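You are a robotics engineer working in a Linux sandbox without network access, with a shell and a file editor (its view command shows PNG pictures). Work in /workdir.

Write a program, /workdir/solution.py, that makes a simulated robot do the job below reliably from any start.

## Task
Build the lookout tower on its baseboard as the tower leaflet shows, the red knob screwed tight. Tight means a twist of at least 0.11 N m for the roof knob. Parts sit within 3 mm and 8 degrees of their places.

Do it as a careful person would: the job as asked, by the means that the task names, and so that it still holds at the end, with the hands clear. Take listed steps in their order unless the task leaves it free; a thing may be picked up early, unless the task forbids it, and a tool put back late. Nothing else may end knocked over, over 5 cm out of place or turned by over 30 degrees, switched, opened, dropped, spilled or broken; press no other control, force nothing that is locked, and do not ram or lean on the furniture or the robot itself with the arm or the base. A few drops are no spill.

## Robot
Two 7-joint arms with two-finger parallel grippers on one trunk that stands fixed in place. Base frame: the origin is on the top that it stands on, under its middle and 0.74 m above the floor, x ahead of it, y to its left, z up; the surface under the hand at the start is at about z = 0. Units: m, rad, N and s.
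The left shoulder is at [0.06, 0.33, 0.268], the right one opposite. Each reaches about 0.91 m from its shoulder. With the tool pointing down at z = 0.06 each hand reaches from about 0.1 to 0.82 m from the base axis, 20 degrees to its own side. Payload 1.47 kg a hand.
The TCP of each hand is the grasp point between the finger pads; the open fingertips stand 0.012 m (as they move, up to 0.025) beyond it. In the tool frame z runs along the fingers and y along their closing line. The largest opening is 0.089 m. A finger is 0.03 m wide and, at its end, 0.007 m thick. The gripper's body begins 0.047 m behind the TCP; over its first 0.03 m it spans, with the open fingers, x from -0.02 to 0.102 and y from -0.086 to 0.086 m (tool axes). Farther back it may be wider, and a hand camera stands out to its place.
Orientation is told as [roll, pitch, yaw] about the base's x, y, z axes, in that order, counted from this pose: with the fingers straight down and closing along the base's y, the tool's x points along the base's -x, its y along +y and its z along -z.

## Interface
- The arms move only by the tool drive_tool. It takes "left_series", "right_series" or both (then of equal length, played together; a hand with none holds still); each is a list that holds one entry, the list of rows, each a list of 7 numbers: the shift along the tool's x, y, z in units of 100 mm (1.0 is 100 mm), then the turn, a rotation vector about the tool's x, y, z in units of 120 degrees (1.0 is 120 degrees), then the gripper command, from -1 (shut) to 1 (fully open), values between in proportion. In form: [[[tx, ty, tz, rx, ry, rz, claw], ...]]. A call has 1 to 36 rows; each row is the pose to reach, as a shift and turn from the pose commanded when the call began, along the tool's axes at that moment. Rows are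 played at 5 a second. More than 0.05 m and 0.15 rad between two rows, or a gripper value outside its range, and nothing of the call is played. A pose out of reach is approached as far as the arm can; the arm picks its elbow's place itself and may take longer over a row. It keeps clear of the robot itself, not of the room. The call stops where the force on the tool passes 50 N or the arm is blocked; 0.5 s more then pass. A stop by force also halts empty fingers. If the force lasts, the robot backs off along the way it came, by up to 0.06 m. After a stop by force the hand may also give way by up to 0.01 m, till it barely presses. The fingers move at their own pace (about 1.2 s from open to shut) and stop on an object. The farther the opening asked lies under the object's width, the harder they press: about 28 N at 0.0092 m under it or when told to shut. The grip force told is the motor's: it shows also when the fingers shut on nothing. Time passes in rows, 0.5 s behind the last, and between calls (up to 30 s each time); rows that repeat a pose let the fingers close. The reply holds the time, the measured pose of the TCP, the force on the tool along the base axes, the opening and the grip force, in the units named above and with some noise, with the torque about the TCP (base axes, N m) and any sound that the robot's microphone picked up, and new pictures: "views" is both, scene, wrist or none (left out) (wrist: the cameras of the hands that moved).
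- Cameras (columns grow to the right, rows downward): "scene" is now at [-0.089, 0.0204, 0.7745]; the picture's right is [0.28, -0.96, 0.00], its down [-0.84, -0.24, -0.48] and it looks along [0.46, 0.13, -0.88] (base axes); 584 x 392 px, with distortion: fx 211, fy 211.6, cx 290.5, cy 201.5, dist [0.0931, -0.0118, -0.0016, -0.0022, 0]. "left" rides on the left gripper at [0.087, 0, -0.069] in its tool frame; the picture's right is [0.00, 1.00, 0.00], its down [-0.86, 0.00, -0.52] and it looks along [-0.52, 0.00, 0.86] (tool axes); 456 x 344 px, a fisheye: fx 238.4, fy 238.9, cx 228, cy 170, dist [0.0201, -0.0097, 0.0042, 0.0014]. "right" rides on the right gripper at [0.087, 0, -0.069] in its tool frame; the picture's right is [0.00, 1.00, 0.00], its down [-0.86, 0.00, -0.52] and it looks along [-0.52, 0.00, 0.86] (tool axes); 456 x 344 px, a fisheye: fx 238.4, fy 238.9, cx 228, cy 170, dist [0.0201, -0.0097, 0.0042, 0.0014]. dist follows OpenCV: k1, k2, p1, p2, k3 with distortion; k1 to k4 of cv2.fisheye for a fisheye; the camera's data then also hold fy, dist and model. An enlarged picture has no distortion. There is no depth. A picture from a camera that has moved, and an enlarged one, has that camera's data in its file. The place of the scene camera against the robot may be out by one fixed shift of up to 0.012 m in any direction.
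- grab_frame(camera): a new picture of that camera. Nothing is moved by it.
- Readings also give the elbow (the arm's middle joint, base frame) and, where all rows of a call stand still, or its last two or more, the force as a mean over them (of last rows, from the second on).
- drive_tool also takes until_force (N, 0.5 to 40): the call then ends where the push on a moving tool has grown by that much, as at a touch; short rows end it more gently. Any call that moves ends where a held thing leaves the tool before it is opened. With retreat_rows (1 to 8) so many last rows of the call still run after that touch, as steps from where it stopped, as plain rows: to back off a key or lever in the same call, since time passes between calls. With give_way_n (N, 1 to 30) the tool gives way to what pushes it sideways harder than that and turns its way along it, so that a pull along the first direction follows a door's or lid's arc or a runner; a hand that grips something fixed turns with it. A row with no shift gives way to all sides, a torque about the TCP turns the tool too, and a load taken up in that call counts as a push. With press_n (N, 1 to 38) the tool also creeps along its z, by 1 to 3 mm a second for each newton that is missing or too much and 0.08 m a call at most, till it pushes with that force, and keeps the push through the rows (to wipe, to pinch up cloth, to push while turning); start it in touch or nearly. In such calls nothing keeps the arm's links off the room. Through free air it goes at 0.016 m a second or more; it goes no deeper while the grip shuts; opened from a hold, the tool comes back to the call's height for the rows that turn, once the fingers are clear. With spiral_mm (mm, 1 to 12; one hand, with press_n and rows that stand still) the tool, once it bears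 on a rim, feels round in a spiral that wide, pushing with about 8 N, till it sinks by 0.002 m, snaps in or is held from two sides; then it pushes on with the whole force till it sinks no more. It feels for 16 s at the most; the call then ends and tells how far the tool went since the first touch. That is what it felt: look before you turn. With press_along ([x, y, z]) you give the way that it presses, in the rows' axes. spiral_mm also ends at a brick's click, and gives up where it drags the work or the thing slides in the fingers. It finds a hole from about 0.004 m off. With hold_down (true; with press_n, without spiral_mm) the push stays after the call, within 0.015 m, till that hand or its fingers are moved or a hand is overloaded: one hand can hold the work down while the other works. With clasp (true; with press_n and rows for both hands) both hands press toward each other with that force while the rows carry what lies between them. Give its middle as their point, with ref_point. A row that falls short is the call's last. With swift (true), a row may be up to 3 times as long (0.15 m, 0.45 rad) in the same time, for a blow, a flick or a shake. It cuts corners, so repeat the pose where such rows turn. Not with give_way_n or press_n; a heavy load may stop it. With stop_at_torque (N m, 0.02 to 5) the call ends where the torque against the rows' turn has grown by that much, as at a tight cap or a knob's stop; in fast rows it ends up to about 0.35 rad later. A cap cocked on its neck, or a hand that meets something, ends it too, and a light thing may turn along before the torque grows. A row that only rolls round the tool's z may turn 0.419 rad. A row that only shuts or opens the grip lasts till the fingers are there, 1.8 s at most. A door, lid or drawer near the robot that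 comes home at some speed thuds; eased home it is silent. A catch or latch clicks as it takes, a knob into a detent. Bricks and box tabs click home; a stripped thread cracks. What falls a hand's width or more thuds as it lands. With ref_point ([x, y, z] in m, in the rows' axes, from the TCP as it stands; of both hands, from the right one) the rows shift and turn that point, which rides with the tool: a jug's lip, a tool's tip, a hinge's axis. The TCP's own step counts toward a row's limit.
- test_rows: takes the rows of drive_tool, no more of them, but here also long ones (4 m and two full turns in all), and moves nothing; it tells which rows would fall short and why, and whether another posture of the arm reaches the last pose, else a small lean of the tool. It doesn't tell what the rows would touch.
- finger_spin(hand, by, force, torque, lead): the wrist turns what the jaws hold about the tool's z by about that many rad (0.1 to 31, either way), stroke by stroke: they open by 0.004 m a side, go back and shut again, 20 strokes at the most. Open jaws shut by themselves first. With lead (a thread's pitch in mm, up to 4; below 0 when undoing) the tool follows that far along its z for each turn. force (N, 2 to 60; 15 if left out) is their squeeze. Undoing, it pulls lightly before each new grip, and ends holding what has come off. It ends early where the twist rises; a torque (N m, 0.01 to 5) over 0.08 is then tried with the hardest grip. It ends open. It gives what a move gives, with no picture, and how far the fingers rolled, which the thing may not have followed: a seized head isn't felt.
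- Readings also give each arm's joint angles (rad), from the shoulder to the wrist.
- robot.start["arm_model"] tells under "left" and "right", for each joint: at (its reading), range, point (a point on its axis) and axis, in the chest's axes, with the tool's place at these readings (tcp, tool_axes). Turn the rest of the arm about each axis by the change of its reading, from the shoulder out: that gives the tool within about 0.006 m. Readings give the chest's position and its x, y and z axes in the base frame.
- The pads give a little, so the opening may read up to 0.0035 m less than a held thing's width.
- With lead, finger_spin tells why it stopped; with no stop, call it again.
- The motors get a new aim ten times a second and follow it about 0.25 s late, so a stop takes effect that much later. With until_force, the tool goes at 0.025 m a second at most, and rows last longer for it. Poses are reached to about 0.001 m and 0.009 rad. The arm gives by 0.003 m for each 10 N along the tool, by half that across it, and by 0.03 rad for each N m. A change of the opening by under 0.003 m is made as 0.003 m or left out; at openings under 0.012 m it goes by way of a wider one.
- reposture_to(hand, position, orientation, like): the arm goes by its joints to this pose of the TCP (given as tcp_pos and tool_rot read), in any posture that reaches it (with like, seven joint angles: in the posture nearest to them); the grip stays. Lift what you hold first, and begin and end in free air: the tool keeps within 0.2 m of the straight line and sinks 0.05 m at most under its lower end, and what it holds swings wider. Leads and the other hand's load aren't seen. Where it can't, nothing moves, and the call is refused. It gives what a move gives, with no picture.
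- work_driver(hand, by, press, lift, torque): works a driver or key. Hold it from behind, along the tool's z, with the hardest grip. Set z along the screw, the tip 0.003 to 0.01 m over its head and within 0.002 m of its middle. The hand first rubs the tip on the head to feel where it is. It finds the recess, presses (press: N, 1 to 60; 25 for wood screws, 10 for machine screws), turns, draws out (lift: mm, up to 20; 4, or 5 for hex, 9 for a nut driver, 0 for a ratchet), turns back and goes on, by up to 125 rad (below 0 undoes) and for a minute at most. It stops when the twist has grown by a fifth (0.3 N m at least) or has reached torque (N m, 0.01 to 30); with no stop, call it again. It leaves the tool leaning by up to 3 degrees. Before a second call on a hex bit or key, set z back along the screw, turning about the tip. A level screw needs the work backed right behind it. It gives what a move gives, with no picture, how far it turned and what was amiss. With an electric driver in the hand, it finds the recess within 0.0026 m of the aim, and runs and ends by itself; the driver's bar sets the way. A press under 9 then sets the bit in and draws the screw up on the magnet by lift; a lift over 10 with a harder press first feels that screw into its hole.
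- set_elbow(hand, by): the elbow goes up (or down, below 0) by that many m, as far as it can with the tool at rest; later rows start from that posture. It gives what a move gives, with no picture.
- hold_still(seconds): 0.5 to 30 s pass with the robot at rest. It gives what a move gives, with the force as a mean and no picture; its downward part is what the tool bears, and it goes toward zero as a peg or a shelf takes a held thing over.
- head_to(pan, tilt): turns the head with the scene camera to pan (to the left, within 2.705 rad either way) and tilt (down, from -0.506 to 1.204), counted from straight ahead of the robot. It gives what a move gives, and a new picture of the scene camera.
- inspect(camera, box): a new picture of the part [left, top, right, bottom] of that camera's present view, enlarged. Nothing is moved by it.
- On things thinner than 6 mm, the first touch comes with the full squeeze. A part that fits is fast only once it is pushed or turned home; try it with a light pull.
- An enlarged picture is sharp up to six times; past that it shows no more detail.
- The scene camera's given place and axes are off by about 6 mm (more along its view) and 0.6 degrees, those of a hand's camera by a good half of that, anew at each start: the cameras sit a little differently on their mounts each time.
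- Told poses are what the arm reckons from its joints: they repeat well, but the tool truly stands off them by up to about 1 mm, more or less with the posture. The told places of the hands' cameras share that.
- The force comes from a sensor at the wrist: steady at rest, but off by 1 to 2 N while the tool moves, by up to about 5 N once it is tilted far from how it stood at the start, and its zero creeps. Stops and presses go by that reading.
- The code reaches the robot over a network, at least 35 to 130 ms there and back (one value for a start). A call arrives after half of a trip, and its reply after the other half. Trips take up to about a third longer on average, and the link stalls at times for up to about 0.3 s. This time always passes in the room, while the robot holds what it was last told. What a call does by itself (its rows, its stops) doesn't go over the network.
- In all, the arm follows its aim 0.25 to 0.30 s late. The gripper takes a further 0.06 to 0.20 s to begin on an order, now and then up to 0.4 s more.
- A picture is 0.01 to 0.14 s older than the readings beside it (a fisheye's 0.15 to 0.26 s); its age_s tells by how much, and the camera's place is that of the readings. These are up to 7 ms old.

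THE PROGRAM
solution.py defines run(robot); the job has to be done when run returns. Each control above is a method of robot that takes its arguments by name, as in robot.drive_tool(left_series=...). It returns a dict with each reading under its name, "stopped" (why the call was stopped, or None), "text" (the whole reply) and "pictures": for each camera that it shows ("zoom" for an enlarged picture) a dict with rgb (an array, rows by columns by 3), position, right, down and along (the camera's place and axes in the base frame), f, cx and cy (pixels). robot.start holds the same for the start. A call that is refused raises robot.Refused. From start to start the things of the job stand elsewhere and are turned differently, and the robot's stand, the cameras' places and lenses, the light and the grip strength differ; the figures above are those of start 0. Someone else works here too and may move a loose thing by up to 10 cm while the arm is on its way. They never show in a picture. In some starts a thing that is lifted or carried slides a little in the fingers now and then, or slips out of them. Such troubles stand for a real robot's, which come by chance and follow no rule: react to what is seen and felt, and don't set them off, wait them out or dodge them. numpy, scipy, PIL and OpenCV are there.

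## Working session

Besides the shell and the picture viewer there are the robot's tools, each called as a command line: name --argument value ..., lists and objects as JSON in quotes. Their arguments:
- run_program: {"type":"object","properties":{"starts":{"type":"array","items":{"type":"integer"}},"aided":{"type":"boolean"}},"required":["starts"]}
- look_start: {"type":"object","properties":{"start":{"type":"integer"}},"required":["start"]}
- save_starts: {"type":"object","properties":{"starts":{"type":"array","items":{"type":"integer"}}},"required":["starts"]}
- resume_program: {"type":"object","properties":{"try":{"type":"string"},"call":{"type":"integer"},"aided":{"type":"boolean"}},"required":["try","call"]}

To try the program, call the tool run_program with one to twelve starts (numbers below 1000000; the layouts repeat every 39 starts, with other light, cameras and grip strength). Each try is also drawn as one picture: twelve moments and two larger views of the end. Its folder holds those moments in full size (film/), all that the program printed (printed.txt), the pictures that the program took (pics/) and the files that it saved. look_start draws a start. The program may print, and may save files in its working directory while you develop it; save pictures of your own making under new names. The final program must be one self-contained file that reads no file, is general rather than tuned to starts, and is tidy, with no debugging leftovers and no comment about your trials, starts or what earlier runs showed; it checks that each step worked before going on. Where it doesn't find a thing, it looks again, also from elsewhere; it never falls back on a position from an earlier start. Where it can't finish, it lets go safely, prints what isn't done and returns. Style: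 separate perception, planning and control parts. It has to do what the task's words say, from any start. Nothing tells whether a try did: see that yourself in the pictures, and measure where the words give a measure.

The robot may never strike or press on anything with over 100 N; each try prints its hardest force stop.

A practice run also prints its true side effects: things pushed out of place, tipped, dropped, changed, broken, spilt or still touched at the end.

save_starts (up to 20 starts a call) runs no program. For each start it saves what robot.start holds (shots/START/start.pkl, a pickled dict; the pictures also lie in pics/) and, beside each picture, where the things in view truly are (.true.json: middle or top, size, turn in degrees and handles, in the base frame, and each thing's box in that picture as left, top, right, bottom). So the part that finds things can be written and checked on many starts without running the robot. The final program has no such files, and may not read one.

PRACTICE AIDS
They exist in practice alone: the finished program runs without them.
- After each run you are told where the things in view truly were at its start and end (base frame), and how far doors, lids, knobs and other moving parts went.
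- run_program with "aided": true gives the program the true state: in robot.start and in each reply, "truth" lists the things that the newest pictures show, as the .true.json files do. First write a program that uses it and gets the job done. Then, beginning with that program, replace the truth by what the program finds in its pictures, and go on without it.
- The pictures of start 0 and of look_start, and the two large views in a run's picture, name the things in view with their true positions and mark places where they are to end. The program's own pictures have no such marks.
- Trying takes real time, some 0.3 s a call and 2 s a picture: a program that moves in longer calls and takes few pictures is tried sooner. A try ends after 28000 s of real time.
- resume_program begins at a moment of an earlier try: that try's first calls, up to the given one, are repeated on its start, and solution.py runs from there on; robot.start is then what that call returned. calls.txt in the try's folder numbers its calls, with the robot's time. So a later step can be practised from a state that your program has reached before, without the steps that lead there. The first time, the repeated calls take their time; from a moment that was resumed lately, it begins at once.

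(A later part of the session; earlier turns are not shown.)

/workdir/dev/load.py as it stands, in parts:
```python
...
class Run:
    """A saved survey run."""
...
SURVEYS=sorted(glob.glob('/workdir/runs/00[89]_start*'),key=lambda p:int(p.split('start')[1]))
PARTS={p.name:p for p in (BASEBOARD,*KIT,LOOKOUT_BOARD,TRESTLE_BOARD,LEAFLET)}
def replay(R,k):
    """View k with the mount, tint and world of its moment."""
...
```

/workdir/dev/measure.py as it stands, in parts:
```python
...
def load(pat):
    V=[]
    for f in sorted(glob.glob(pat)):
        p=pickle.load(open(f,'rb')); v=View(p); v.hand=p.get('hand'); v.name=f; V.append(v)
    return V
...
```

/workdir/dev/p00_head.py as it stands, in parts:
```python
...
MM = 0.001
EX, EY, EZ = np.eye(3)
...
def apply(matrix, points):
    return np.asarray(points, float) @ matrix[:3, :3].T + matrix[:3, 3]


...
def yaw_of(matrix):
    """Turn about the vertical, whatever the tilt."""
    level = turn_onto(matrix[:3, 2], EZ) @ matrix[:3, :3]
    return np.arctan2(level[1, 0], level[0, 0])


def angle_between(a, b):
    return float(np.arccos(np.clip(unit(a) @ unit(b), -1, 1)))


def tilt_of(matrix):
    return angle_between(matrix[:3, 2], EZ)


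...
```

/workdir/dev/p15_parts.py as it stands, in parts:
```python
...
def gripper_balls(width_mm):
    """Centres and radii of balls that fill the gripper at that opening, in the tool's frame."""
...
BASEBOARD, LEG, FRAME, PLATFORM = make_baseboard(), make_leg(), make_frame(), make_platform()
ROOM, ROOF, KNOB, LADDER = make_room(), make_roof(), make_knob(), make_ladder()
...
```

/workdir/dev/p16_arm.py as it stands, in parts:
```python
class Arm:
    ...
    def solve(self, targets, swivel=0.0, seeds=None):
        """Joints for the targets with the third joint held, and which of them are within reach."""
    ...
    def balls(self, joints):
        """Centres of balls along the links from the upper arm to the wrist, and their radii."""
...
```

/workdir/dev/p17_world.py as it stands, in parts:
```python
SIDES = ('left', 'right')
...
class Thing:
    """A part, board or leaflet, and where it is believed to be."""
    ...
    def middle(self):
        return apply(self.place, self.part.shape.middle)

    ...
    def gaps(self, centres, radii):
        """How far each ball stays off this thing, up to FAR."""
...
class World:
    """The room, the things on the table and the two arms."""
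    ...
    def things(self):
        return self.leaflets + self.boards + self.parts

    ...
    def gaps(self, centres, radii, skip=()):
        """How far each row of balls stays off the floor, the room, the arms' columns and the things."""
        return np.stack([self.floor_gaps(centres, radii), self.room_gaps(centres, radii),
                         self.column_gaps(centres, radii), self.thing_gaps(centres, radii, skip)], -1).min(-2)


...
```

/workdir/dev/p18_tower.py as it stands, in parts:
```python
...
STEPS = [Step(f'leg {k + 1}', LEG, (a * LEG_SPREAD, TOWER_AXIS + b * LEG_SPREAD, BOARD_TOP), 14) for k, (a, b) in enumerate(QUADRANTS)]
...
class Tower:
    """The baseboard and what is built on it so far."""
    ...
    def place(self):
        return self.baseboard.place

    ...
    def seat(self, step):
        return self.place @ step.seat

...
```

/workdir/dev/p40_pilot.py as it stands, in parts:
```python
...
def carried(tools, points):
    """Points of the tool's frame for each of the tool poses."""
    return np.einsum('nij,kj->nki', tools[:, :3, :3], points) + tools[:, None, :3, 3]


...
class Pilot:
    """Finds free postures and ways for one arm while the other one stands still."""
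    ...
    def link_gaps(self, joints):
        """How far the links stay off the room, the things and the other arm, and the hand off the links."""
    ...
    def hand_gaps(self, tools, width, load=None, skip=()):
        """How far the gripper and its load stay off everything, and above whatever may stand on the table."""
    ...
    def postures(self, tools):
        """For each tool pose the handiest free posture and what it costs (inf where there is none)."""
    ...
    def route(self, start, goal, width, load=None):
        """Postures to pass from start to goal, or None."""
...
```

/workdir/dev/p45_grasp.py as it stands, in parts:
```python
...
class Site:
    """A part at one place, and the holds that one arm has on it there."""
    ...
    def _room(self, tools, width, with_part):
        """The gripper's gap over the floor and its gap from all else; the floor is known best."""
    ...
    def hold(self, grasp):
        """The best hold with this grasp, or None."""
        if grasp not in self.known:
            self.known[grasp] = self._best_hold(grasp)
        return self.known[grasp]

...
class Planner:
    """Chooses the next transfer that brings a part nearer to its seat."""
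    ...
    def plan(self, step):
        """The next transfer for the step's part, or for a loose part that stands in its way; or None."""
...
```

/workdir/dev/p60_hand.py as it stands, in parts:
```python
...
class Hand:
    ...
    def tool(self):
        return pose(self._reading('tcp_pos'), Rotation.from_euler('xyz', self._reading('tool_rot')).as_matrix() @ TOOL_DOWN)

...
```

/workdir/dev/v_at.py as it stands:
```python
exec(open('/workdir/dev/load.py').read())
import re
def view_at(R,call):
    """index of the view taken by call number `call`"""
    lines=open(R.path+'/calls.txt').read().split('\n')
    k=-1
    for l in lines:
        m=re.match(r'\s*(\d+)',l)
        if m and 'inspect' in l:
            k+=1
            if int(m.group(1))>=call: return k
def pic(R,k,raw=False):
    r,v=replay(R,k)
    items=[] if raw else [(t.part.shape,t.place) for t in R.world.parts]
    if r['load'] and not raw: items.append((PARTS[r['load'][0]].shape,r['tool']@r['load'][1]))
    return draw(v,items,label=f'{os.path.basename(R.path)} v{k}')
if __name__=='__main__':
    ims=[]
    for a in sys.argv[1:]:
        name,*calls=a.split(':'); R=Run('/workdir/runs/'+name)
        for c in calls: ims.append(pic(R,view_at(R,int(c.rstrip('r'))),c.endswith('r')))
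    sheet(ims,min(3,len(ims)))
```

View /tmp/m.png

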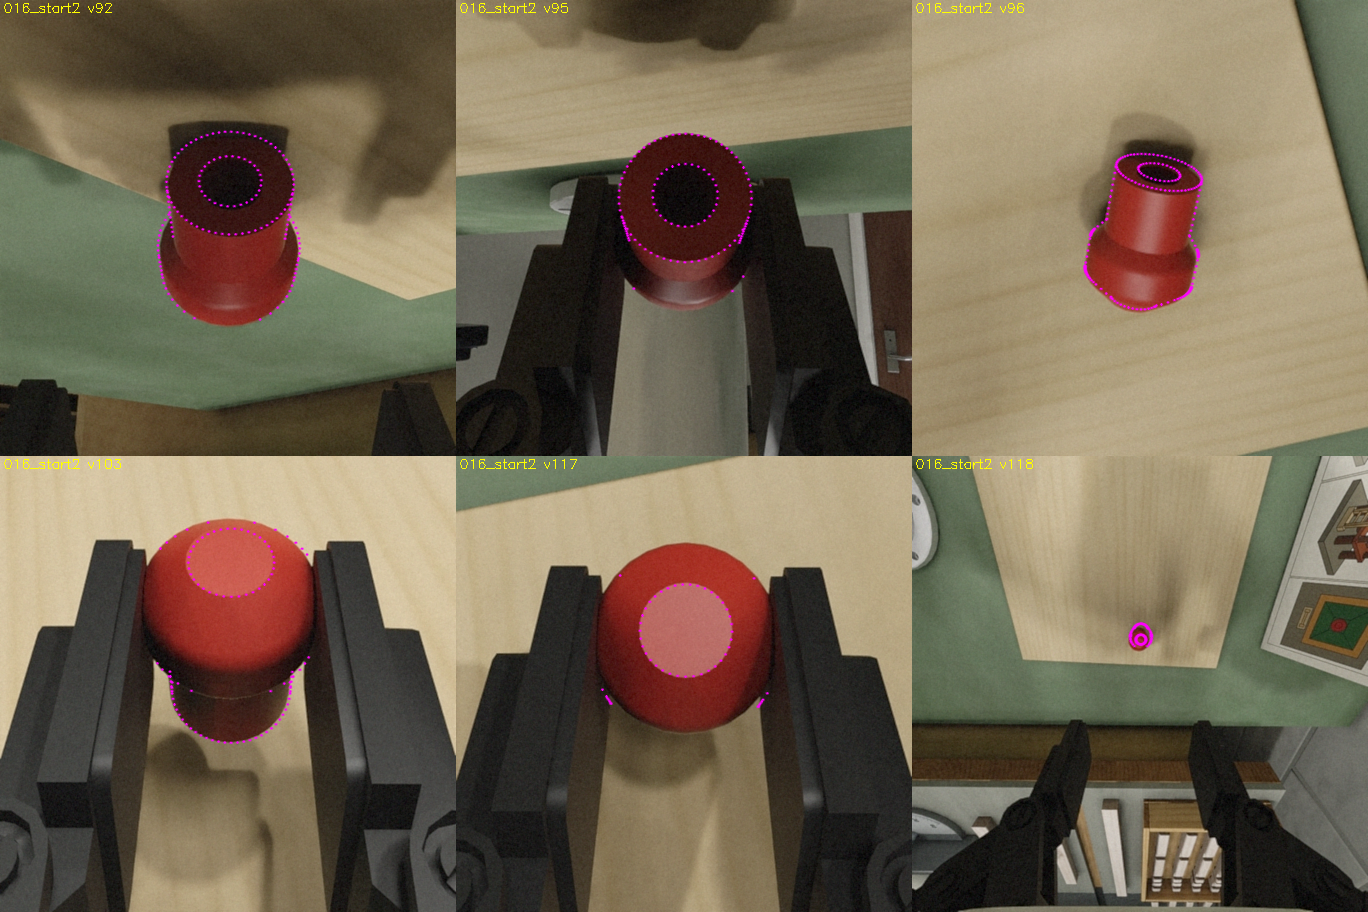

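```bash
cd /workdir && grep -E '^    \.(427|430) ' runs/016_start2/log.txt | cut -c1-700; cat dev/p16_arm.py; cat > dev/t1.py <<'E'
exec(open('/workdir/dev/v_at.py').read().split("if __name__")[0])
R=Run('/workdir/runs/016_start2'); k=view_at(R,429); r,v=replay(R,k); w=R.world
P=Pilot(w,'right'); q=r['joints']['right']
print('wall',w.wall, [l.place[:3,3] for l in w.leaflets])
print(P.link_gaps(q[None]).round(3)); print(P.hand_gaps(r['tool'][None],0.026).round(3))
c,rad=P.arm.balls(q[None]); print(np.c_[c[0],rad].round(3))
c,rad=gripper_balls(26); c=apply(r['tool'],c); print(np.c_[c,rad][-8:].round(3))
E
python3 dev/t1.py
```

```text
    .427 t=862.9 drive r n=13 {'until_force': 7} p=[0.3851, -0.3617, 0.054] r=[-0.049, 1.396, 1.257] F=[-0.1, 0.1, 0.0] T=[0.01, -0.03, 0.02] w=0.0259 
    .430 t=865.5 drive r n=1 {'until_force': 7} p=[0.3848, -0.3622, 0.0493] r=[-0.049, 1.398, 1.257] F=[-0.3, 0.1, 0.1] T=[0.02, -0.04, 0.04] w=0.0259 stopped in row 1 (right hand): the force on the tool changed by as much as was asked; the commanded pose now lies on the row's line, as far along as the tool got


class Arm:
    """Kinematics of one arm, for many postures at once."""

    REST = np.array([0.0, -0.4, 0.0, 2.2, 0.0, 1.25, 0.0])
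    LIMIT_MARGIN = np.array([0.3, 0.3, 0.3, 0.12, 0.3, 0.3, 0.22])

    def __init__(self, model, chest):
        self.readings = np.array(model['at'])
        self.low, self.high = np.array(model['range']).T
        self.points = apply(chest, model['point'])
        self.axes = unit(np.array(model['axis']) @ chest[:3, :3].T)
        axes = Rotation.from_matrix(np.array(model['tool_axes']).T).as_matrix()
        self.tool = chest @ pose(model['tcp'], axes)
        self.shoulder = self.points[0]
        self.crosses = np.array([np.cross(np.eye(3), axis) for axis in self.axes])

    def forward(self, joints):
        """Tool poses, joint points and joint axes."""
        change = np.atleast_2d(joints) - self.readings
        count = len(change)
        rotation, shift = np.tile(np.eye(3), (count, 1, 1)), np.zeros((count, 3))
        points, axes = np.zeros((count, 7, 3)), np.zeros((count, 7, 3))
        for k, cross in enumerate(self.crosses):
            points[:, k] = rotation @ self.points[k] + shift
            axes[:, k] = rotation @ self.axes[k]
            angle = change[:, k, None, None]
            rotation = rotation @ (np.eye(3) + np.sin(angle) * cross + (1 - np.cos(angle)) * (cross @ cross))
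            shift = points[:, k] - rotation @ self.points[k]
        tools = np.tile(np.eye(4), (count, 1, 1))
        tools[:, :3, :3] = rotation @ self.tool[:3, :3]
        tools[:, :3, 3] = rotation @ self.tool[:3, 3] + shift
        return tools, points, axes

    def seeds(self, targets, swivel):
        joints = np.tile(self.REST, (len(targets), 1))
        joints[:, 2] = swivel
        tools, _, _ = self.forward(joints)
        bearings = [np.arctan2(*(t[:, :3, 3] - 0.25 * t[:, :3, 2] - self.shoulder)[:, 1::-1].T)
                    for t in (targets, tools)]
        joints[:, 0] = wrap(bearings[0] - bearings[1]) * np.sign(self.axes[0, 2])
        return joints

    def solve(self, targets, swivel=0.0, seeds=None):
        """Joints for the targets with the third joint held, and which of them are within reach."""
        targets = np.asarray(targets).reshape(-1, 4, 4)
        joints = self.seeds(targets, swivel) if seeds is None else np.tile(seeds, (len(targets), 1)).astype(float)
        moving = [0, 1, 3, 4, 5]
        for _ in range(40):
            tools, points, axes = self.forward(joints)
            miss = np.hstack([targets[:, :3, 3] - tools[:, :3, 3],
                              0.3 * np.cross(tools[:, :3, 2], targets[:, :3, 2])])
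            if np.abs(miss).max() < 2e-5:
                break
            sideways = axes - np.einsum('nkj,nj->nk', axes, tools[:, :3, 2])[..., None] * tools[:, None, :3, 2]
            rates = np.concatenate([np.cross(axes, tools[:, None, :3, 3] - points), 0.3 * sideways], 2)[:, moving]
            step = np.linalg.solve(rates @ rates.transpose(0, 2, 1) + 2e-4 * np.eye(5), rates @ miss[..., None])[..., 0]
            joints[:, moving] += step / np.maximum(np.abs(step).max(1, keepdims=True) / 0.35, 1)
        now, wanted = tools[:, :3, 0], targets[:, :3, 0]
        roll = np.arctan2(np.einsum('nj,nj->n', np.cross(now, wanted), axes[:, 6]), np.einsum('nj,nj->n', now, wanted))
        joints[:, 6] = wrap(joints[:, 6] + roll) if seeds is None else joints[:, 6] + roll
        reached = (np.abs(miss).max(1) < 5e-4) & (np.einsum('nj,nj->n', tools[:, :3, 2], targets[:, :3, 2]) > 0)
        reached &= np.all((joints > self.low + self.LIMIT_MARGIN) & (joints < self.high - self.LIMIT_MARGIN), 1)
        return joints, reached

    def balls(self, joints):
        """Centres of balls along the links from the upper arm to the wrist, and their radii."""
        tools, points, axes = self.forward(joints)
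        wrist, forearm = points[:, 4], axes[:, 4]
        bend = wrist + forearm * np.einsum('nj,nj->n', points[:, 3] - wrist, forearm)[:, None]
        flange = tools[:, :3, 3] - 0.16 * tools[:, :3, 2]
        knuckle = tools[:, :3, 3] - 0.25 * tools[:, :3, 2]
        centres = [(points[:, 1] + points[:, 2]) / 2, points[:, 2], points[:, 3], bend,
                   0.7 * bend + 0.3 * wrist, 0.45 * bend + 0.55 * wrist, 0.2 * bend + 0.8 * wrist,
                   wrist, knuckle, (knuckle + flange) / 2, flange]
        return np.stack(centres, 1), np.array([90, 80, 110, 85, 65, 60, 65, 75, 60, 48, 45]) * MM

    def strain(self, joints):
        """A cost for postures near the joints' ends, with a straight or a twisted wrist, or stretched out."""
        room = np.minimum(joints - self.low, self.high - joints) - self.LIMIT_MARGIN
        return (2 * np.maximum(0.25 - room, 0).sum(1) + 2 * np.maximum(0.5 - np.abs(joints[:, 5]), 0)
                + 0.3 * np.maximum(np.abs(joints[:, 4]) - 1.2, 0) + 2 * np.maximum(0.8 - joints[:, 3], 0))

    @staticmethod
    def travel(a, b):
        return np.linalg.norm((np.asarray(b) - a) * [1, 1, 1, 1, 0.6, 0.6, 0.35], axis=-1)

wall 0.5340000000000001 [array([6.05030052e-01, 1.85481885e-01, 3.21894241e-04]), array([ 0.60555103, -0.27438541,  0.00085328])]
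[[0.094 0.037 0.029 0.06  0.072 0.265]]
[[ 0.026  0.208  0.06   0.058 -0.125]]
[[ 0.124 -0.259  0.379  0.09 ]
 [ 0.188 -0.188  0.49   0.08 ]
 [ 0.226 -0.172  0.458  0.11 ]
 [ 0.285 -0.128  0.483  0.085]
 [ 0.325 -0.129  0.388  0.065]
 [ 0.358 -0.13   0.309  0.06 ]
 [ 0.391 -0.131  0.23   0.065]
 [ 0.418 -0.131  0.167  0.075]
 [ 0.449 -0.124  0.098  0.06 ]
 [ 0.438 -0.167  0.09   0.048]
 [ 0.426 -0.21   0.082  0.045]]
[[ 0.404 -0.291  0.067  0.027]
 [ 0.378 -0.284  0.067  0.027]
 [ 0.433 -0.271  0.072  0.032]
 [ 0.39  -0.259  0.072  0.032]
 [ 0.434 -0.237  0.078  0.038]
 [ 0.405 -0.23   0.078  0.038]
 [ 0.401 -0.3    0.155  0.021]
 [ 0.408 -0.274  0.129  0.012]]
```

```bash
cd /workdir && cat >> dev/load.py <<'E'
def note(*a): pass
def describe(tr):
    f=lambda h:f"{np.degrees(angle_between(h.tool[:3,2],-EZ)):.0f}°/{h.opening*1000:.0f}/{h.cost:.1f}"
    return f"{tr.thing.part.name[:5]} {tr.side[0]} {f(tr.pick)}>{f(tr.put)}{'' if tr.final else ' REST'+str(np.round(tr.put.place[:2,3],2))+'t%.0f'%np.degrees(tilt_of(tr.put.place))}"
def assemble(w):
    """Makes the tower of a replayed world from what sits on the seats."""
    w.tower=Tower([t for t in w.parts if t.part is BASEBOARD][0])
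    for st in STEPS:
        for t in w.parts:
            if t.part is st.part and np.linalg.norm(t.place[:3,3]-w.tower.seat(st)[:3,3])<0.002: w.tower.built[st]=t
    w.wall_doubt=0.008
    for l in w.leaflets: l.margin=0.002
def planner_of(w):
    P={h:Pilot(w,h) for h in SIDES}
    park={h:P[h].parking for h in SIDES}
    for h in SIDES: P[h].other_joints=park[P[h].other_side]
    return Planner(w,P)
E
cat > dev/t1.py <<'E'
exec(open('/workdir/dev/v_at.py').read().split("if __name__")[0])
R=Run('/workdir/runs/016_start8'); k=len(R.recs)-1; r,v=replay(R,k); w=R.world; assemble(w)
print('wall',w.wall,w.table_edge,[s.label for s in w.tower.steps_left])
pl=planner_of(w); kn=[t for t in w.loose if t.part is KNOB][0]; print(kn.place.round(3), np.degrees(tilt_of(kn.place)))
S=Site(pl.pilots['right'],kn,kn.place)
n=0
for g in KNOB.grasps:
    tools=S.places@g.tool; cases=np.flatnonzero(tools[:,2,2]<0.1)
    c,rad=gripper_balls(26)
    cases=cases[(tools[cases,2,:3]@c.T+tools[cases,2,3:]-rad).min(1)>0.8*MM]
    if not len(cases): continue
    cc=carried(tools[cases],c); gaps=w.gaps(cc,rad,[kn])
    j,cost=S.pilot.postures(tools[cases])
    if n%4==0: print(np.degrees(np.arccos(-tools[cases,2,2])).round(),tools[cases,:2,2].round(1).tolist(),(gaps/MM).round(1).tolist(),cost.round(1),S.hold(g) is not None)
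    n+=1
E
python3 dev/t1.py | cut -c1-220 | head -60
```

```text
wall 0.6260000000000002 -0.5739999999999997 ['knob', 'ladder']
[[ 0.103  0.13  -0.986  0.33 ]
 [-0.961  0.269 -0.065 -0.476]
 [ 0.257  0.954  0.153  0.01 ]
 [ 0.     0.     0.     1.   ]] 81.19513491932975
[11.] [[0.2, 0.0]] [[2.0, -12.4, 60.0, 60.0]] [inf] False
[21.] [[0.4, 0.0]] [[1.0, -12.9, 60.0, 60.0]] [inf] False
[1.] [[0.0, 0.0]] [[4.4, -11.5, 60.0, 60.0]] [1.3] False
[1.] [[0.0, 0.0]] [[4.2, -11.9, 60.0, 60.0]] [1.3] False
[9.] [[-0.2, -0.0]] [[4.0, -11.0, 60.0, 60.0]] [1.] False
[81.] [[1.0, 0.1]] [[3.4, -15.6, 60.0, 60.0]] [inf] False
[11.] [[0.2, 0.0]] [[3.1, -12.0, 60.0, 60.0]] [inf] False
[9.] [[-0.2, -0.0]] [[1.6, -10.6, 60.0, 60.0]] [1.] False
[69.] [[-0.9, -0.1]] [[2.1, -7.9, 60.0, 53.4]] [inf] False
[24.] [[-0.4, -0.0]] [[1.9, -10.3, 60.0, 60.0]] [0.7] False
[11.] [[0.2, 0.0]] [[2.8, -12.6, 60.0, 60.0]] [inf] False
[9.] [[-0.2, -0.0]] [[4.4, -11.1, 60.0, 60.0]] [1.] False
[15.  1. 15.] [[0.0, 0.3], [0.0, 0.0], [0.0, -0.3]] [[1.1, -30.0, 60.0, 60.0], [5.7, -11.9, 60.0, 60.0], [1.1, 6.4, 60.0, 60.0]] [inf 1.3 1.1] False
[11.] [[0.2, 0.0]] [[4.9, -12.4, 60.0, 60.0]] [inf] False
[15.  1. 15.] [[0.0, 0.3], [0.0, 0.0], [0.0, -0.3]] [[2.6, -30.3, 60.0, 60.0], [7.3, -11.7, 60.0, 60.0], [2.6, 7.1, 60.0, 60.0]] [inf 1.3 1.1] True
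[31.] [[0.5, 0.0]] [[2.7, -13.5, 60.0, 60.0]] [inf] False
[15.  1. 15.] [[0.0, 0.3], [0.0, 0.0], [0.0, -0.3]] [[1.0, -30.1, 60.0, 60.0], [5.7, -12.1, 60.0, 60.0], [1.0, 6.1, 60.0, 60.0]] [inf 1.3 2. ] False
[24.] [[-0.4, -0.0]] [[3.3, -10.2, 60.0, 60.0]] [1.6] False
[51.] [[0.8, 0.1]] [[2.1, -14.7, 60.0, 60.0]] [inf] False
[39.] [[-0.6, -0.0]] [[2.3, -9.2, 60.0, 60.0]] [0.6] False
[21.] [[0.4, 0.0]] [[1.7, -13.4, 60.0, 60.0]] [inf] False
[15.  1. 15.] [[0.0, 0.3], [0.0, 0.0], [0.0, -0.3]] [[2.5, -30.4, 60.0, 60.0], [7.2, -11.9, 60.0, 60.0], [2.5, 6.8, 60.0, 60.0]] [inf 1.3 1.9] False
[24.] [[-0.4, -0.0]] [[3.4, -10.0, 60.0, 60.0]] [1.6] False
[15.  1. 15.] [[0.0, 0.3], [0.0, 0.0], [0.0, -0.3]] [[2.5, -30.4, 60.0, 60.0], [7.2, -11.9, 60.0, 60.0], [2.5, 6.8, 60.0, 60.0]] [inf 1.3 1.2] False
[31.] [[0.5, 0.0]] [[2.2, -13.9, 60.0, 60.0]] [inf] False
[17.  9. 17.] [[-0.2, 0.2], [-0.2, -0.0], [-0.1, -0.3]] [[2.1, -29.8, 60.0, 60.0], [6.9, -10.9, 60.0, 60.0], [2.1, 8.5, 60.0, 60.0]] [inf  1. inf] False
[24.] [[-0.4, -0.0]] [[3.6, -9.8, 60.0, 60.0]] [0.7] False
[31.] [[0.5, 0.0]] [[4.0, -13.5, 60.0, 60.0]] [inf] False
[15.  1. 15.] [[0.0, 0.3], [0.0, 0.0], [0.0, -0.3]] [[2.5, -30.4, 60.0, 60.0], [7.2, -12.1, 60.0, 60.0], [2.5, 6.5, 60.0, 60.0]] [inf 1.3 1.9] False
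[24.] [[-0.4, -0.0]] [[4.6, -10.2, 60.0, 60.0]] [1.6] False
[51.] [[0.8, 0.1]] [[3.0, -14.7, 60.0, 60.0]] [inf] False
[39.] [[-0.6, -0.0]] [[3.5, -9.2, 60.0, 60.0]] [0.6] False
[21.] [[0.4, 0.0]] [[3.1, -13.4, 60.0, 60.0]] [inf] False
[15.  1. 15.] [[0.0, 0.3], [0.0, 0.0], [0.0, -0.3]] [[4.0, -30.8, 60.0, 60.0], [8.7, -11.9, 60.0, 60.0], [4.0, 7.2, 60.0, 60.0]] [inf 1.3 1.9] False
[24.] [[-0.4, -0.0]] [[4.8, -10.0, 60.0, 60.0]] [1.6] False
[69.] [[-0.9, -0.1]] [[0.9, -7.5, 60.0, 49.5]] [inf] False
[24.] [[-0.4, -0.0]] [[2.4, -9.6, 60.0, 60.0]] [0.7] False
[41.] [[0.7, 0.0]] [[4.5, -14.2, 60.0, 60.0]] [inf] False
[11.] [[0.2, 0.0]] [[5.2, -12.9, 60.0, 60.0]] [inf] False
[17.  9. 17.] [[-0.2, 0.2], [-0.2, -0.0], [-0.1, -0.3]] [[3.0, -30.2, 60.0, 60.0], [7.9, -11.3, 60.0, 60.0], [3.0, 8.2, 60.0, 60.0]] [inf  1. inf] False
[39.] [[-0.6, -0.0]] [[4.7, -9.1, 60.0, 60.0]] [1.5] False
[15.  1. 15.] [[0.0, 0.3], [0.0, 0.0], [0.0, -0.3]] [[4.1, -30.6, 60.0, 60.0], [8.9, -11.3, 60.0, 60.0], [4.1, 8.2, 60.0, 60.0]] [inf 1.2 0.9] False
[39.] [[-0.6, -0.0]] [[4.7, -9.1, 60.0, 60.0]] [0.6] False
```

```bash
cd /workdir && cat > dev/t_seq.py <<'E'
exec(open('/workdir/dev/load.py').read())
def world_of(path):
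    start=pickle.load(open(path+'/start.pkl','rb')); d=pickle.load(open(path+'/world.pkl','rb'))
    w=World(start,d['wall']); w.wall_doubt=0.008
    for l,(P,m) in zip(w.leaflets,d['leaflets']): l.place,l.margin=P,m
    w.boards=[Thing(PARTS[n],P) for n,P in d['boards']]; w.parts=[Thing(PARTS[n],P) for n,P in d['parts']]
    w.tower=Tower(w.parts[0])
    return w
def simulate(w,label,verbose=True,steps=STEPS):
    pl=planner_of(w); out=[]; t0=time.time()
    for step in steps:
        for k in range(6):
            t1=time.time(); tr=pl.plan(step)
            if tr is None: out.append(f'{step.label} NOPLAN {time.time()-t1:.0f}s'); break
            d=describe(tr)+(f' {time.time()-t1:.0f}s' if time.time()-t1>3 else '')
            if verbose or tr.cost>2 or not tr.final: out.append(d)
            tr.thing.place=tr.put.place
            if tr.final: w.tower.built[step]=tr.thing; break
        else: out.append('LOOP')
    print(label,f'{time.time()-t0:.0f}s',' | '.join(out),flush=True)
if __name__=='__main__':
    for path in SURVEYS:
        if len(sys.argv)>1 and path.split('start')[1] not in sys.argv[1:]: continue
        simulate(world_of(path),path.split('start')[1],len(sys.argv)==2)
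E
ls -d runs/00[89]_* | sed 's/.*start//' | sort -n | tr '\n' ' '
export OMP_NUM_THREADS=1; (python3 dev/t_seq.py 0 1 3 7 9 10 12 13 14 16 > /tmp/a.txt 2>&1 &) ; python3 dev/t_seq.py 4 11 17 21 25 26 29 30 32 33 34 35 37 > /tmp/b.txt 2>&1; sleep 20; cat /tmp/a.txt /tmp/b.txt
```

```text
0 1 9 10 11 12 13 14 16 17 21 29 30 34 0 37s knob l 1°/54/0.9>80°/54/1.7 REST[ 0.36 -0.26]t0 18s | ladde l 3°/68/0.5>45°/68/0.1 REST[0.38 0.42]t0
1 15s knob NOPLAN 0s
9 33s knob r 32°/54/0.2>50°/54/0.6 REST[ 0.34 -0.36]t0 12s
10 42s knob r 40°/54/0.4>40°/54/0.2 REST[ 0.34 -0.14]t0 13s | ladde l 32°/68/0.2>60°/68/1.1 REST[0.14 0.58]t0 13s
12 30s looko r 45°/63/2.3>45°/84/0.1 | knob r 15°/54/0.5>80°/54/1.9 REST[ 0.42 -0.36]t0 8s | ladde r 13°/57/3.4>13°/78/0.2 REST[0.41 0.24]t92 4s | ladde l 32°/68/0.5>60°/68/0.2 REST[0.38 0.3 ]t0
11 33s looko r 35°/84/1.9>45°/84/0.1 | knob r 3°/54/1.4>80°/54/2.0 REST[ 0.38 -0.45]t0 13s | ladde l 30°/68/0.2>30°/68/0.1 REST[0.28 0.23]t0 3s
17 27s leg l 30°/32/1.3>30°/42/0.1 | leg l 45°/32/0.7>45°/42/0.1 REST[0.34 0.22]t0 4s | knob r 42°/54/0.2>40°/54/0.4 REST[ 0.3  -0.36]t0 11s
21 26s looko l 30°/84/0.6>30°/84/0.1 | knob r 15°/54/1.4>80°/54/2.1 REST[ 0.3  -0.28]t0 9s | ladde l 29°/37/0.3>60°/37/1.3 REST[0.38 0.38]t0
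29 33s knob r 15°/54/1.0>15°/54/0.0 REST[ 0.38 -0.25]t81 | knob r 11°/54/0.2>70°/54/1.1 REST[ 0.38 -0.26]t0 13s
30 21s platf l 15°/40/0.7>15°/40/0.1 | knob r 15°/54/0.6>80°/54/2.0 REST[ 0.36 -0.44]t0 9s
34 13s knob NOPLAN 0s
```

```bash
cd /workdir && sleep 60; tail -n 3 /tmp/a.txt; cat > dev/t1.py <<'E'
exec(open('/workdir/dev/t_seq.py').read().split("if __name__")[0])
for s in ('1','34','13'):
    w=world_of([p for p in SURVEYS if p.endswith('start'+s)][-1])
    kn=[t for t in w.loose if t.part is KNOB]
    print(s,'edge',round(w.table_edge,3),[l.place[:2,3].round(3) for l in w.leaflets],[(b.place[:2,3].round(3),round(np.degrees(yaw_of(b.place)))) for b in w.boards])
    for k in kn: print(k.middle.round(3),k.place[:3,2].round(2))
    print([t for t in things(int(s)) if 'knob' in t['name']][:1])
E
python3 dev/t1.py
```

```text
13 23s knob r 5°/54/0.1>50°/54/0.5 REST[ 0.38 -0.29]t0 8s
14 40s looko r 30°/84/1.1>30°/84/0.1 | knob r 11°/54/0.7>70°/54/1.2 REST[ 0.32 -0.34]t0 11s | ladder NOPLAN 13s
16 29s knob r 23°/54/0.0>60°/54/0.7 REST[ 0.38 -0.47]t0 9s | ladde l 1°/68/0.4>60°/68/0.3 REST[0.38 0.17]t0
1 edge -0.555 [array([0.605, 0.284]), array([ 0.605, -0.174])] [(array([0.292, 0.377]), -84), (array([ 0.325, -0.265]), -90)]
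[ 0.498 -0.23   0.015] [-0.31 -0.69 -0.65]
[{'name': 'roof knob', 'centre': [0.498, -0.23, 0.016], 'size': [0.026, 0.026, 0.033], 'yaw': -21.0, 'tilt': 130, 'foot_top_z': [-0.005, 0.038], 'box': [220, 117, 241, 137]}]
34 edge -0.453 [array([0.604, 0.383]), array([ 0.582, -0.1  ])] [(array([0.271, 0.512]), -88), (array([ 0.315, -0.204]), -88)]
[ 0.348 -0.361  0.015] [-0.01 -0.03 -1.  ]
[{'name': 'roof knob', 'centre': [0.348, -0.362, 0.017], 'size': [0.026, 0.026, 0.033], 'yaw': -124.0, 'tilt': 180, 'foot_top_z': [0.0, 0.033], 'box': [9, 85, 29, 104]}]
13 edge -0.503 [array([0.605, 0.337]), array([ 0.597, -0.118])] [(array([0.318, 0.421]), -104), (array([ 0.321, -0.213]), -81)]
[ 0.453 -0.331  0.016] [0.4  0.72 0.57]
[{'name': 'roof knob', 'centre': [0.453, -0.331, 0.018], 'size': [0.026, 0.026, 0.033], 'yaw': -65.0, 'tilt': 55, 'foot_top_z': [-0.007, 0.042], 'box': [40, 73, 62, 98]}]
```

```bash
cd /workdir && cat > dev/t1.py <<'E'
exec(open('/workdir/dev/t_seq.py').read().split("if __name__")[0])
w=world_of([p for p in SURVEYS if p.endswith('start14')][-1])
L=[t for t in w.loose if t.part is LADDER][0]
print(w.wall,L.middle.round(3),L.place.round(2),[t for t in things(14) if 'ladder' in t['name']][:1], w.tower.place[:3,3])
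for st in STEPS[:-1]:
    t=[t for t in w.loose if t.part is st.part][0]; t.place=w.tower.seat(st); w.tower.built[st]=t
pl=planner_of(w)
for side in SIDES:
    S=Site(pl.pilots[side],L,L.place); c=collections.Counter()
    for g in LADDER.grasps:
        tools=S.places@g.tool; cases=np.flatnonzero(tools[:,2,2]<0.1)
        if not len(cases): c['up']+=1; continue
        fl,ar=S._room(tools[cases],g.width,False); ok=(fl>0.8*MM)&(ar>2*MM)
        if not ok.any(): c['floor' if (fl<0.8*MM).all() else 'around']+=1; continue
        j,cost=S.pilot.postures(tools[cases[ok]])
        if not np.isfinite(cost).any():
            jj,re=S.pilot.arm.solve(tools[cases[ok]]); c['posture' if re.any() else 'reach']+=1
            if re.any() and c['posture']<4: print(side,(S.pilot.link_gaps(jj[re])/MM).round())
            continue
        h=S.hold(g); c['ok' if h else 'way']+=1
        if h: print(side,'hold',h.tool[:3,2].round(2),round(h.cost,1),h.way[-1], bool(S.pilot.route(S.pilot.parking,h.high,h.opening)))
    print(side,c)
E
python3 dev/t1.py
```

```text
0.6470000000000002 [0.148 0.37  0.068] [[-0.12 -0.99 -0.    0.15]
 [ 0.99 -0.12  0.    0.37]
 [-0.    0.    1.   -0.  ]
 [ 0.    0.    0.    1.  ]] [{'name': 'toy ladder', 'centre': [0.147, 0.369, 0.068], 'size': [0.05, 0.018, 0.135], 'yaw': -83.0, 'tilt': 0, 'foot_top_z': [0.0, 0.135]}] [0.30666653 0.13053452 0.        ]
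left Counter({'around': 62, 'way': 48, 'reach': 33, 'floor': 19, 'up': 1})
right Counter({'reach': 81, 'around': 62, 'floor': 19, 'up': 1})
```

View /workdir/shots/14/pics/000_scene.png

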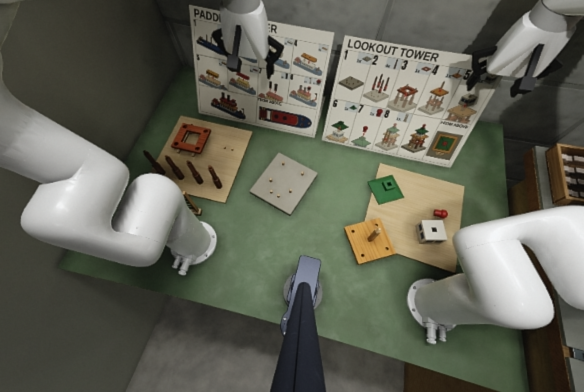

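```bash
cd /workdir && cat dev/p27_scan.py; grep -n "def " dev/p10_shape.py; grep -h -B3 -A1 'TROUBLE.*slipped' runs/01[36]_*/log.txt | grep -v '  err' | cut -c1-330
```

```text
SURE, FAIR = 0.7, 0.52


class Scan:
    """Tries a part in very many poses against one view's edges."""

    DIRECTIONS = 8
    UNKNOWN = 0.2

    def __init__(self, view, part, tolerance, covers):
        self.view, self.part = view, part
        scale = view.scale_at(view.on_level([view.centre], 0.03)[0])
        self.masked = view.masked(covers)
        coloured = view.shows(part.colour) & ~self.masked
        strength, angle = view.edges
        strength = strength * ndimage.binary_dilation(coloured, iterations=4)
        self.maps = np.array([self._evidence(strength * (np.abs(wrap(angle - k * np.pi / self.DIRECTIONS, np.pi)) < 0.33),
                                             tolerance * scale) for k in range(self.DIRECTIONS)])
        self.maps[:, self.masked] = self.UNKNOWN
        self.maps[:, [0, -1]] = self.maps[:, :, [0, -1]] = self.UNKNOWN
        thin = part in (LADDER, LEG, KNOB)
        window = 2 * int(scale * (0.011 if thin else 0.55 * part.shape.radius)) + 1
        signs = 6 * strength if part is LADDER else coloured
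        self.likeness = np.minimum(cv2.blur(signs.astype(np.float32), (window, window)) / 0.3, 1)
        self.openness = cv2.blur((~self.masked).astype(np.float32), (window, window))
        matrix = np.array([[view.focal[0], 0, view.centre[0] + 0.5], [0, view.focal[1], view.centre[1] + 0.5], [0, 0, 1]])
        self.matrix = matrix @ view.camera[:3, :3].T

    @staticmethod
    def _evidence(strength, reach):
        """Near 1 close to an edge, less where edges lie so thick that any guess would meet one."""
        size = 2 * int(round(reach)) + 1
        near = cv2.dilate(strength.astype(np.float32), cv2.getStructuringElement(cv2.MORPH_ELLIPSE, (size, size)))
        near = cv2.GaussianBlur(near, (0, 0), 0.5 * reach)
        return near - 0.6 * cv2.blur(near, (7 * size, 7 * size))

    def hints(self, points):
        """How much it looks like the part at these points, and how far the view can tell."""
        pixels = self.view.project(points)
        weight = self.view.inside(pixels) * self.view.sample(pixels, self.openness) ** 2
        return self.view.sample(pixels, self.likeness) * weight, weight

    def scores(self, attitudes, middles):
        """The edges' evidence for each attitude with the part's middle at each of some nearby points."""
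        directions, points, tangents = self.part.shape.aspects
        centre = middles.mean(0) - self.view.eye
        aspect = (-unit(centre) @ attitudes @ directions.T).argmax(1)
        offsets, along = (np.einsum('ij,ajk,ank->ani', self.matrix, attitudes, table[aspect], optimize=True)
                          for table in (points, tangents))
        near = offsets + self.matrix @ centre
        course = along[..., :2] * near[..., 2:] - near[..., :2] * along[..., 2:]
        layer = np.round(np.arctan2(course[..., 0], -course[..., 1]) * self.DIRECTIONS / np.pi).astype(int) % self.DIRECTIONS
        spots = ((middles - self.view.eye) @ self.matrix.T).astype(np.float32)
        u, v, w = (offsets[:, None, :, k].astype(np.float32) + spots[None, :, None, k] for k in range(3))
        height, width = self.maps.shape[1:]
        w = np.maximum(w, 1e-3)
        index = np.clip(v / w, 0, height - 1).astype(np.int32) * width + np.clip(u / w, 0, width - 1).astype(np.int32)
        return self.maps.ravel().take(index + (layer * height * width).astype(np.int32)[:, None]).mean(2)


def guesses(part, scans, spots, stances, tolerance, allowed):
    """Poses in which the part may rest over the spots, the likeliest first."""
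    found = []
    for stance in stances:
        attitudes = part.attitudes(stance, tolerance)
        middles = spots - EZ * ((part.shape.corners - part.shape.middle) @ attitudes[0].T)[:, 2].min()
        votes, weights = np.swapaxes([scan.hints(middles) for scan in scans], 0, 1)
        hints = votes.sum(0) / (weights.sum(0) + min(0.4, 0.1 * len(scans)))
        chosen = np.flatnonzero(hints > 0.45)
        chosen = chosen[allowed(middles[chosen])]
        chosen = chosen[np.argsort(-hints[chosen], kind='stable')[:4000]]
        tiles = np.unique(np.floor(middles[chosen, :2] / (16 * tolerance)), axis=0, return_inverse=True)[1].ravel()
        for tile in np.unique(tiles):
            cases = chosen[tiles == tile]
            seeing = [scan for scan, weight in zip(scans, weights) if weight[cases].max() > 0.2] or scans
            scores = np.sum([scan.scores(attitudes, middles[cases]) for scan in seeing], 0) / (len(seeing) + 1)
            for k in np.argsort(-scores.max(1))[:max(3, len(attitudes) // 8)]:
                spot = middles[cases[scores[k].argmax()]]
                found.append((scores[k].max(), pose(spot - attitudes[k] @ part.shape.middle, attitudes[k])))
    kept = []
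    for _, place in sorted(found, key=lambda entry: -entry[0])[:150]:
        if all(part.mismatch(place, other) > min(4 * tolerance, 0.4 * part.shape.radius) for other in kept):
            kept.append(place)
            yield place


def coverage(part, place, views, covers):
    """The share of the part's silhouette that has its colour."""
    good = total = 0
    for view in views:
        area = view.silhouette(part.shape, place) & ~view.masked(covers)
        good, total = good + (area & view.shows(part.colour)).sum(), total + area.sum()
    return good / (total + 30)


def belief(part, place, views, covers=()):
    """How well edges and colour bear out that the part is there, from 0 to 1."""
    blur = 0.6 * MM if part.shape.radius < 0.15 else 1.5 * MM
    return support(part.shape, place, views, covers, blur) * min(1.0, coverage(part, place, views, covers) / 0.6)


def facing(views, shape, place):
    """The views that hold some of the shape."""
    return [view for view in views if view.inside(view.project(apply(place, shape.skin))).mean() > 0.1]


def search(part, views, spots, covers=(), allowed=lambda middles: np.ones(len(middles), bool)):
    """How well the views bear out the best pose over the spots, and that pose."""
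    tolerance = max(3 * MM, 0.03 * part.shape.radius)
    doubt = spread((10, 10, 0.5), (0.2, 0.2, 10)) if part.shape.radius > 0.1 else spread(10, 15)
    scans = [Scan(view, part, tolerance, covers) for view in views]
    best = (0.0, None)
    for stances in part.stances:
        for guess in itertools.islice(guesses(part, scans, spots, stances, tolerance, allowed), 8):
            near = facing(views, part.shape, guess)
            place = fit(part.shape, guess, near, (tolerance, *COARSE[1:]), doubt, covers=covers)
            best = max(best, (belief(part, place, near, covers), place), key=lambda entry: entry[0])
        if best[0] > SURE:
            break
    return best


def share_showing(views, points, test):
    """For each row of points, the share of their sightings at which the test of a view's tints holds."""
    hits = total = 0.0
    for view in views:
        pixels = view.project(points)
        seen = view.inside(pixels) & view.open_to(points.reshape(-1, 3)).reshape(points.shape[:-1])
        hits = hits + (seen * view.sample(pixels, test(view).astype(np.float32))).sum(-1)
        total = total + seen.sum(-1)
    return (hits + 0.5) / (total + 1)


def best_border(offsets, shares, inner, outer):
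    """The offset at which the shares drop most clearly between the inner and the outer stretches."""
    def mean(offset, stretches):
        return np.mean([np.interp(offset + np.linspace(*stretch, 8), offsets, shares) for stretch in stretches])
    return max(np.arange(-0.06, 0.06, 0.001), key=lambda offset: mean(offset, inner) - mean(offset, outer) - 0.3 * abs(offset))


def centre_leaflet(views, place):
    """Slides a leaflet along its foot until its white margin ends where the views show it."""
    offsets = np.arange(-0.31, 0.31, 0.002)
    foot = np.stack([apply(place, np.outer(offsets, EY) + [-0.0965 + 0.36 * z, 0, z]) for z in (0.003, 0.006)], 1)
    shares = share_showing(views, foot, lambda view: view.shows('grey'))
    slide = best_border(offsets, shares, [(-0.21, -0.18), (0.18, 0.21)], [(-0.24, -0.21), (0.21, 0.24)])
    return place @ pose(EY * slide)


def find_wall(views, about):
    """The y at which the green table ends on the left."""
    offsets = np.arange(-0.09, 0.09, 0.002)
    strip = table_points(np.arange(0.0, 0.5, 0.01), about + offsets).swapaxes(0, 1)
    return about + best_border(offsets, share_showing(views, strip, lambda view: view.shows('table')), [(-0.02, 0)], [(0, 0.02)])
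12:    def __init__(self, spacing=3.0):
22:    def _shares(self, length):
26:    def _add_edge(self, points, tangents):
30:    def _add_round(self, centres, axis, radii, slopes):
36:    def _add_solid(self, low, high):
46:    def line(self, a, b):
51:    def outline(self, corners):
56:    def circle(self, centre, radius, axis=EZ):
65:    def rectangle(half, z, centre=(0, 0)):
69:    def block(self, half, z0, z1, centre=(0, 0), top_half=None, edges='low high side'):
82:    def rod(self, a, b, radius, end_radius=None, edges='low high side'):
98:    def turned(self, profile):
108:    def add(self, other, place):
122:    def corners(self):
126:    def bounds(self):
130:    def middle(self):
134:    def radius(self):
138:    def skin(self):
145:    def _contours(self, eye):
160:    def hides(self, eye, points, margin=-0.15 * MM):
174:    def edges_from(self, eye):
183:    def aspects(self):
196:    def distance(self, points):
#278 width 0.0281 0.028
    .279 t=563.6 drive r n=14 {'until_force': 15} p=[0.4411, -0.1386, 0.224] r=[0.002, 0.002, 1.44] F=[0.3, -0.2, 0.4] T=[0.02, 0.06, 0.01] w=0.0 heard: thud / stopped in row 14 (right hand): the held thing left the tool; the commanded pose is now the measured one
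#279 TROUBLE roof the roof slipped out of the fingers
    .280 t=565.2 drive r n=1  p=[0.4409, -0.1387, 0.2239] r=[0.004, 0.002, 1.44] F=[0.4, -0.1, 0.4] T=[0.0, 0.06, 0.01] w=0.0557 
--
#263 width 0.0561 0.056
    .264 t=548.8 drive r n=14 {'until_force': 15} p=[0.3948, -0.2799, 0.1974] r=[-0.002, 0.0, 0.744] F=[-0.1, -0.6, -0.5] T=[0.09, -0.02, -0.02] w=0.0225 heard: thud / stopped in row 12 (right hand): the held thing left the tool; the commanded pose is now the measured one
#264 TROUBLE lookout room the lookout room slipped out of the fingers
    .265 t=550.9 drive r n=1  p=[0.3948, -0.2799, 0.1972] r=[-0.002, 0.0, 0.744] F=[0.1, -0.4, -0.4] T=[0.06, 0.02, -0.01] w=0.084 
--
    .279 t=544.9 drive l n=27 {'until_force': 4.5} p=[0.2252, 0.0179, 0.1515] r=[-0.009, 0.008, 2.555] F=[-0.2, -0.1, 0.4] T=[0.03, -0.02, -0.01] w=0.0 stopped in row 7 (left hand): the held thing left the tool; the commanded pose is now the measured one
#279 TROUBLE brace frame the brace frame slipped out of the fingers
    .280 t=546.7 drive l n=1  p=[0.2251, 0.018, 0.1513] r=[-0.009, 0.008, 2.555] F=[-0.1, 0.1, 0.5] T=[0.01, 0.0, 0.0] w=0.0523 
--
#554 width 0.0401 0.04
    .555 t=1177.5 drive l n=14 {'until_force': 15} p=[0.2829, 0.3748, 0.2203] r=[0.002, -0.258, 3.082] F=[-0.2, 0.5, 1.1] T=[-0.04, -0.05, 0.02] w=0.0 stopped in row 7 (left hand): the held thing left the tool; the commanded pose is now the measured one
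#555 TROUBLE ladder the ladder slipped out of the fingers
    .556 t=1179.3 drive l n=1  p=[0.2831, 0.3749, 0.2202] r=[0.002, -0.258, 3.082] F=[-0.1, 0.7, 1.1] T=[-0.07, -0.04, 0.02] w=0.0679 
```

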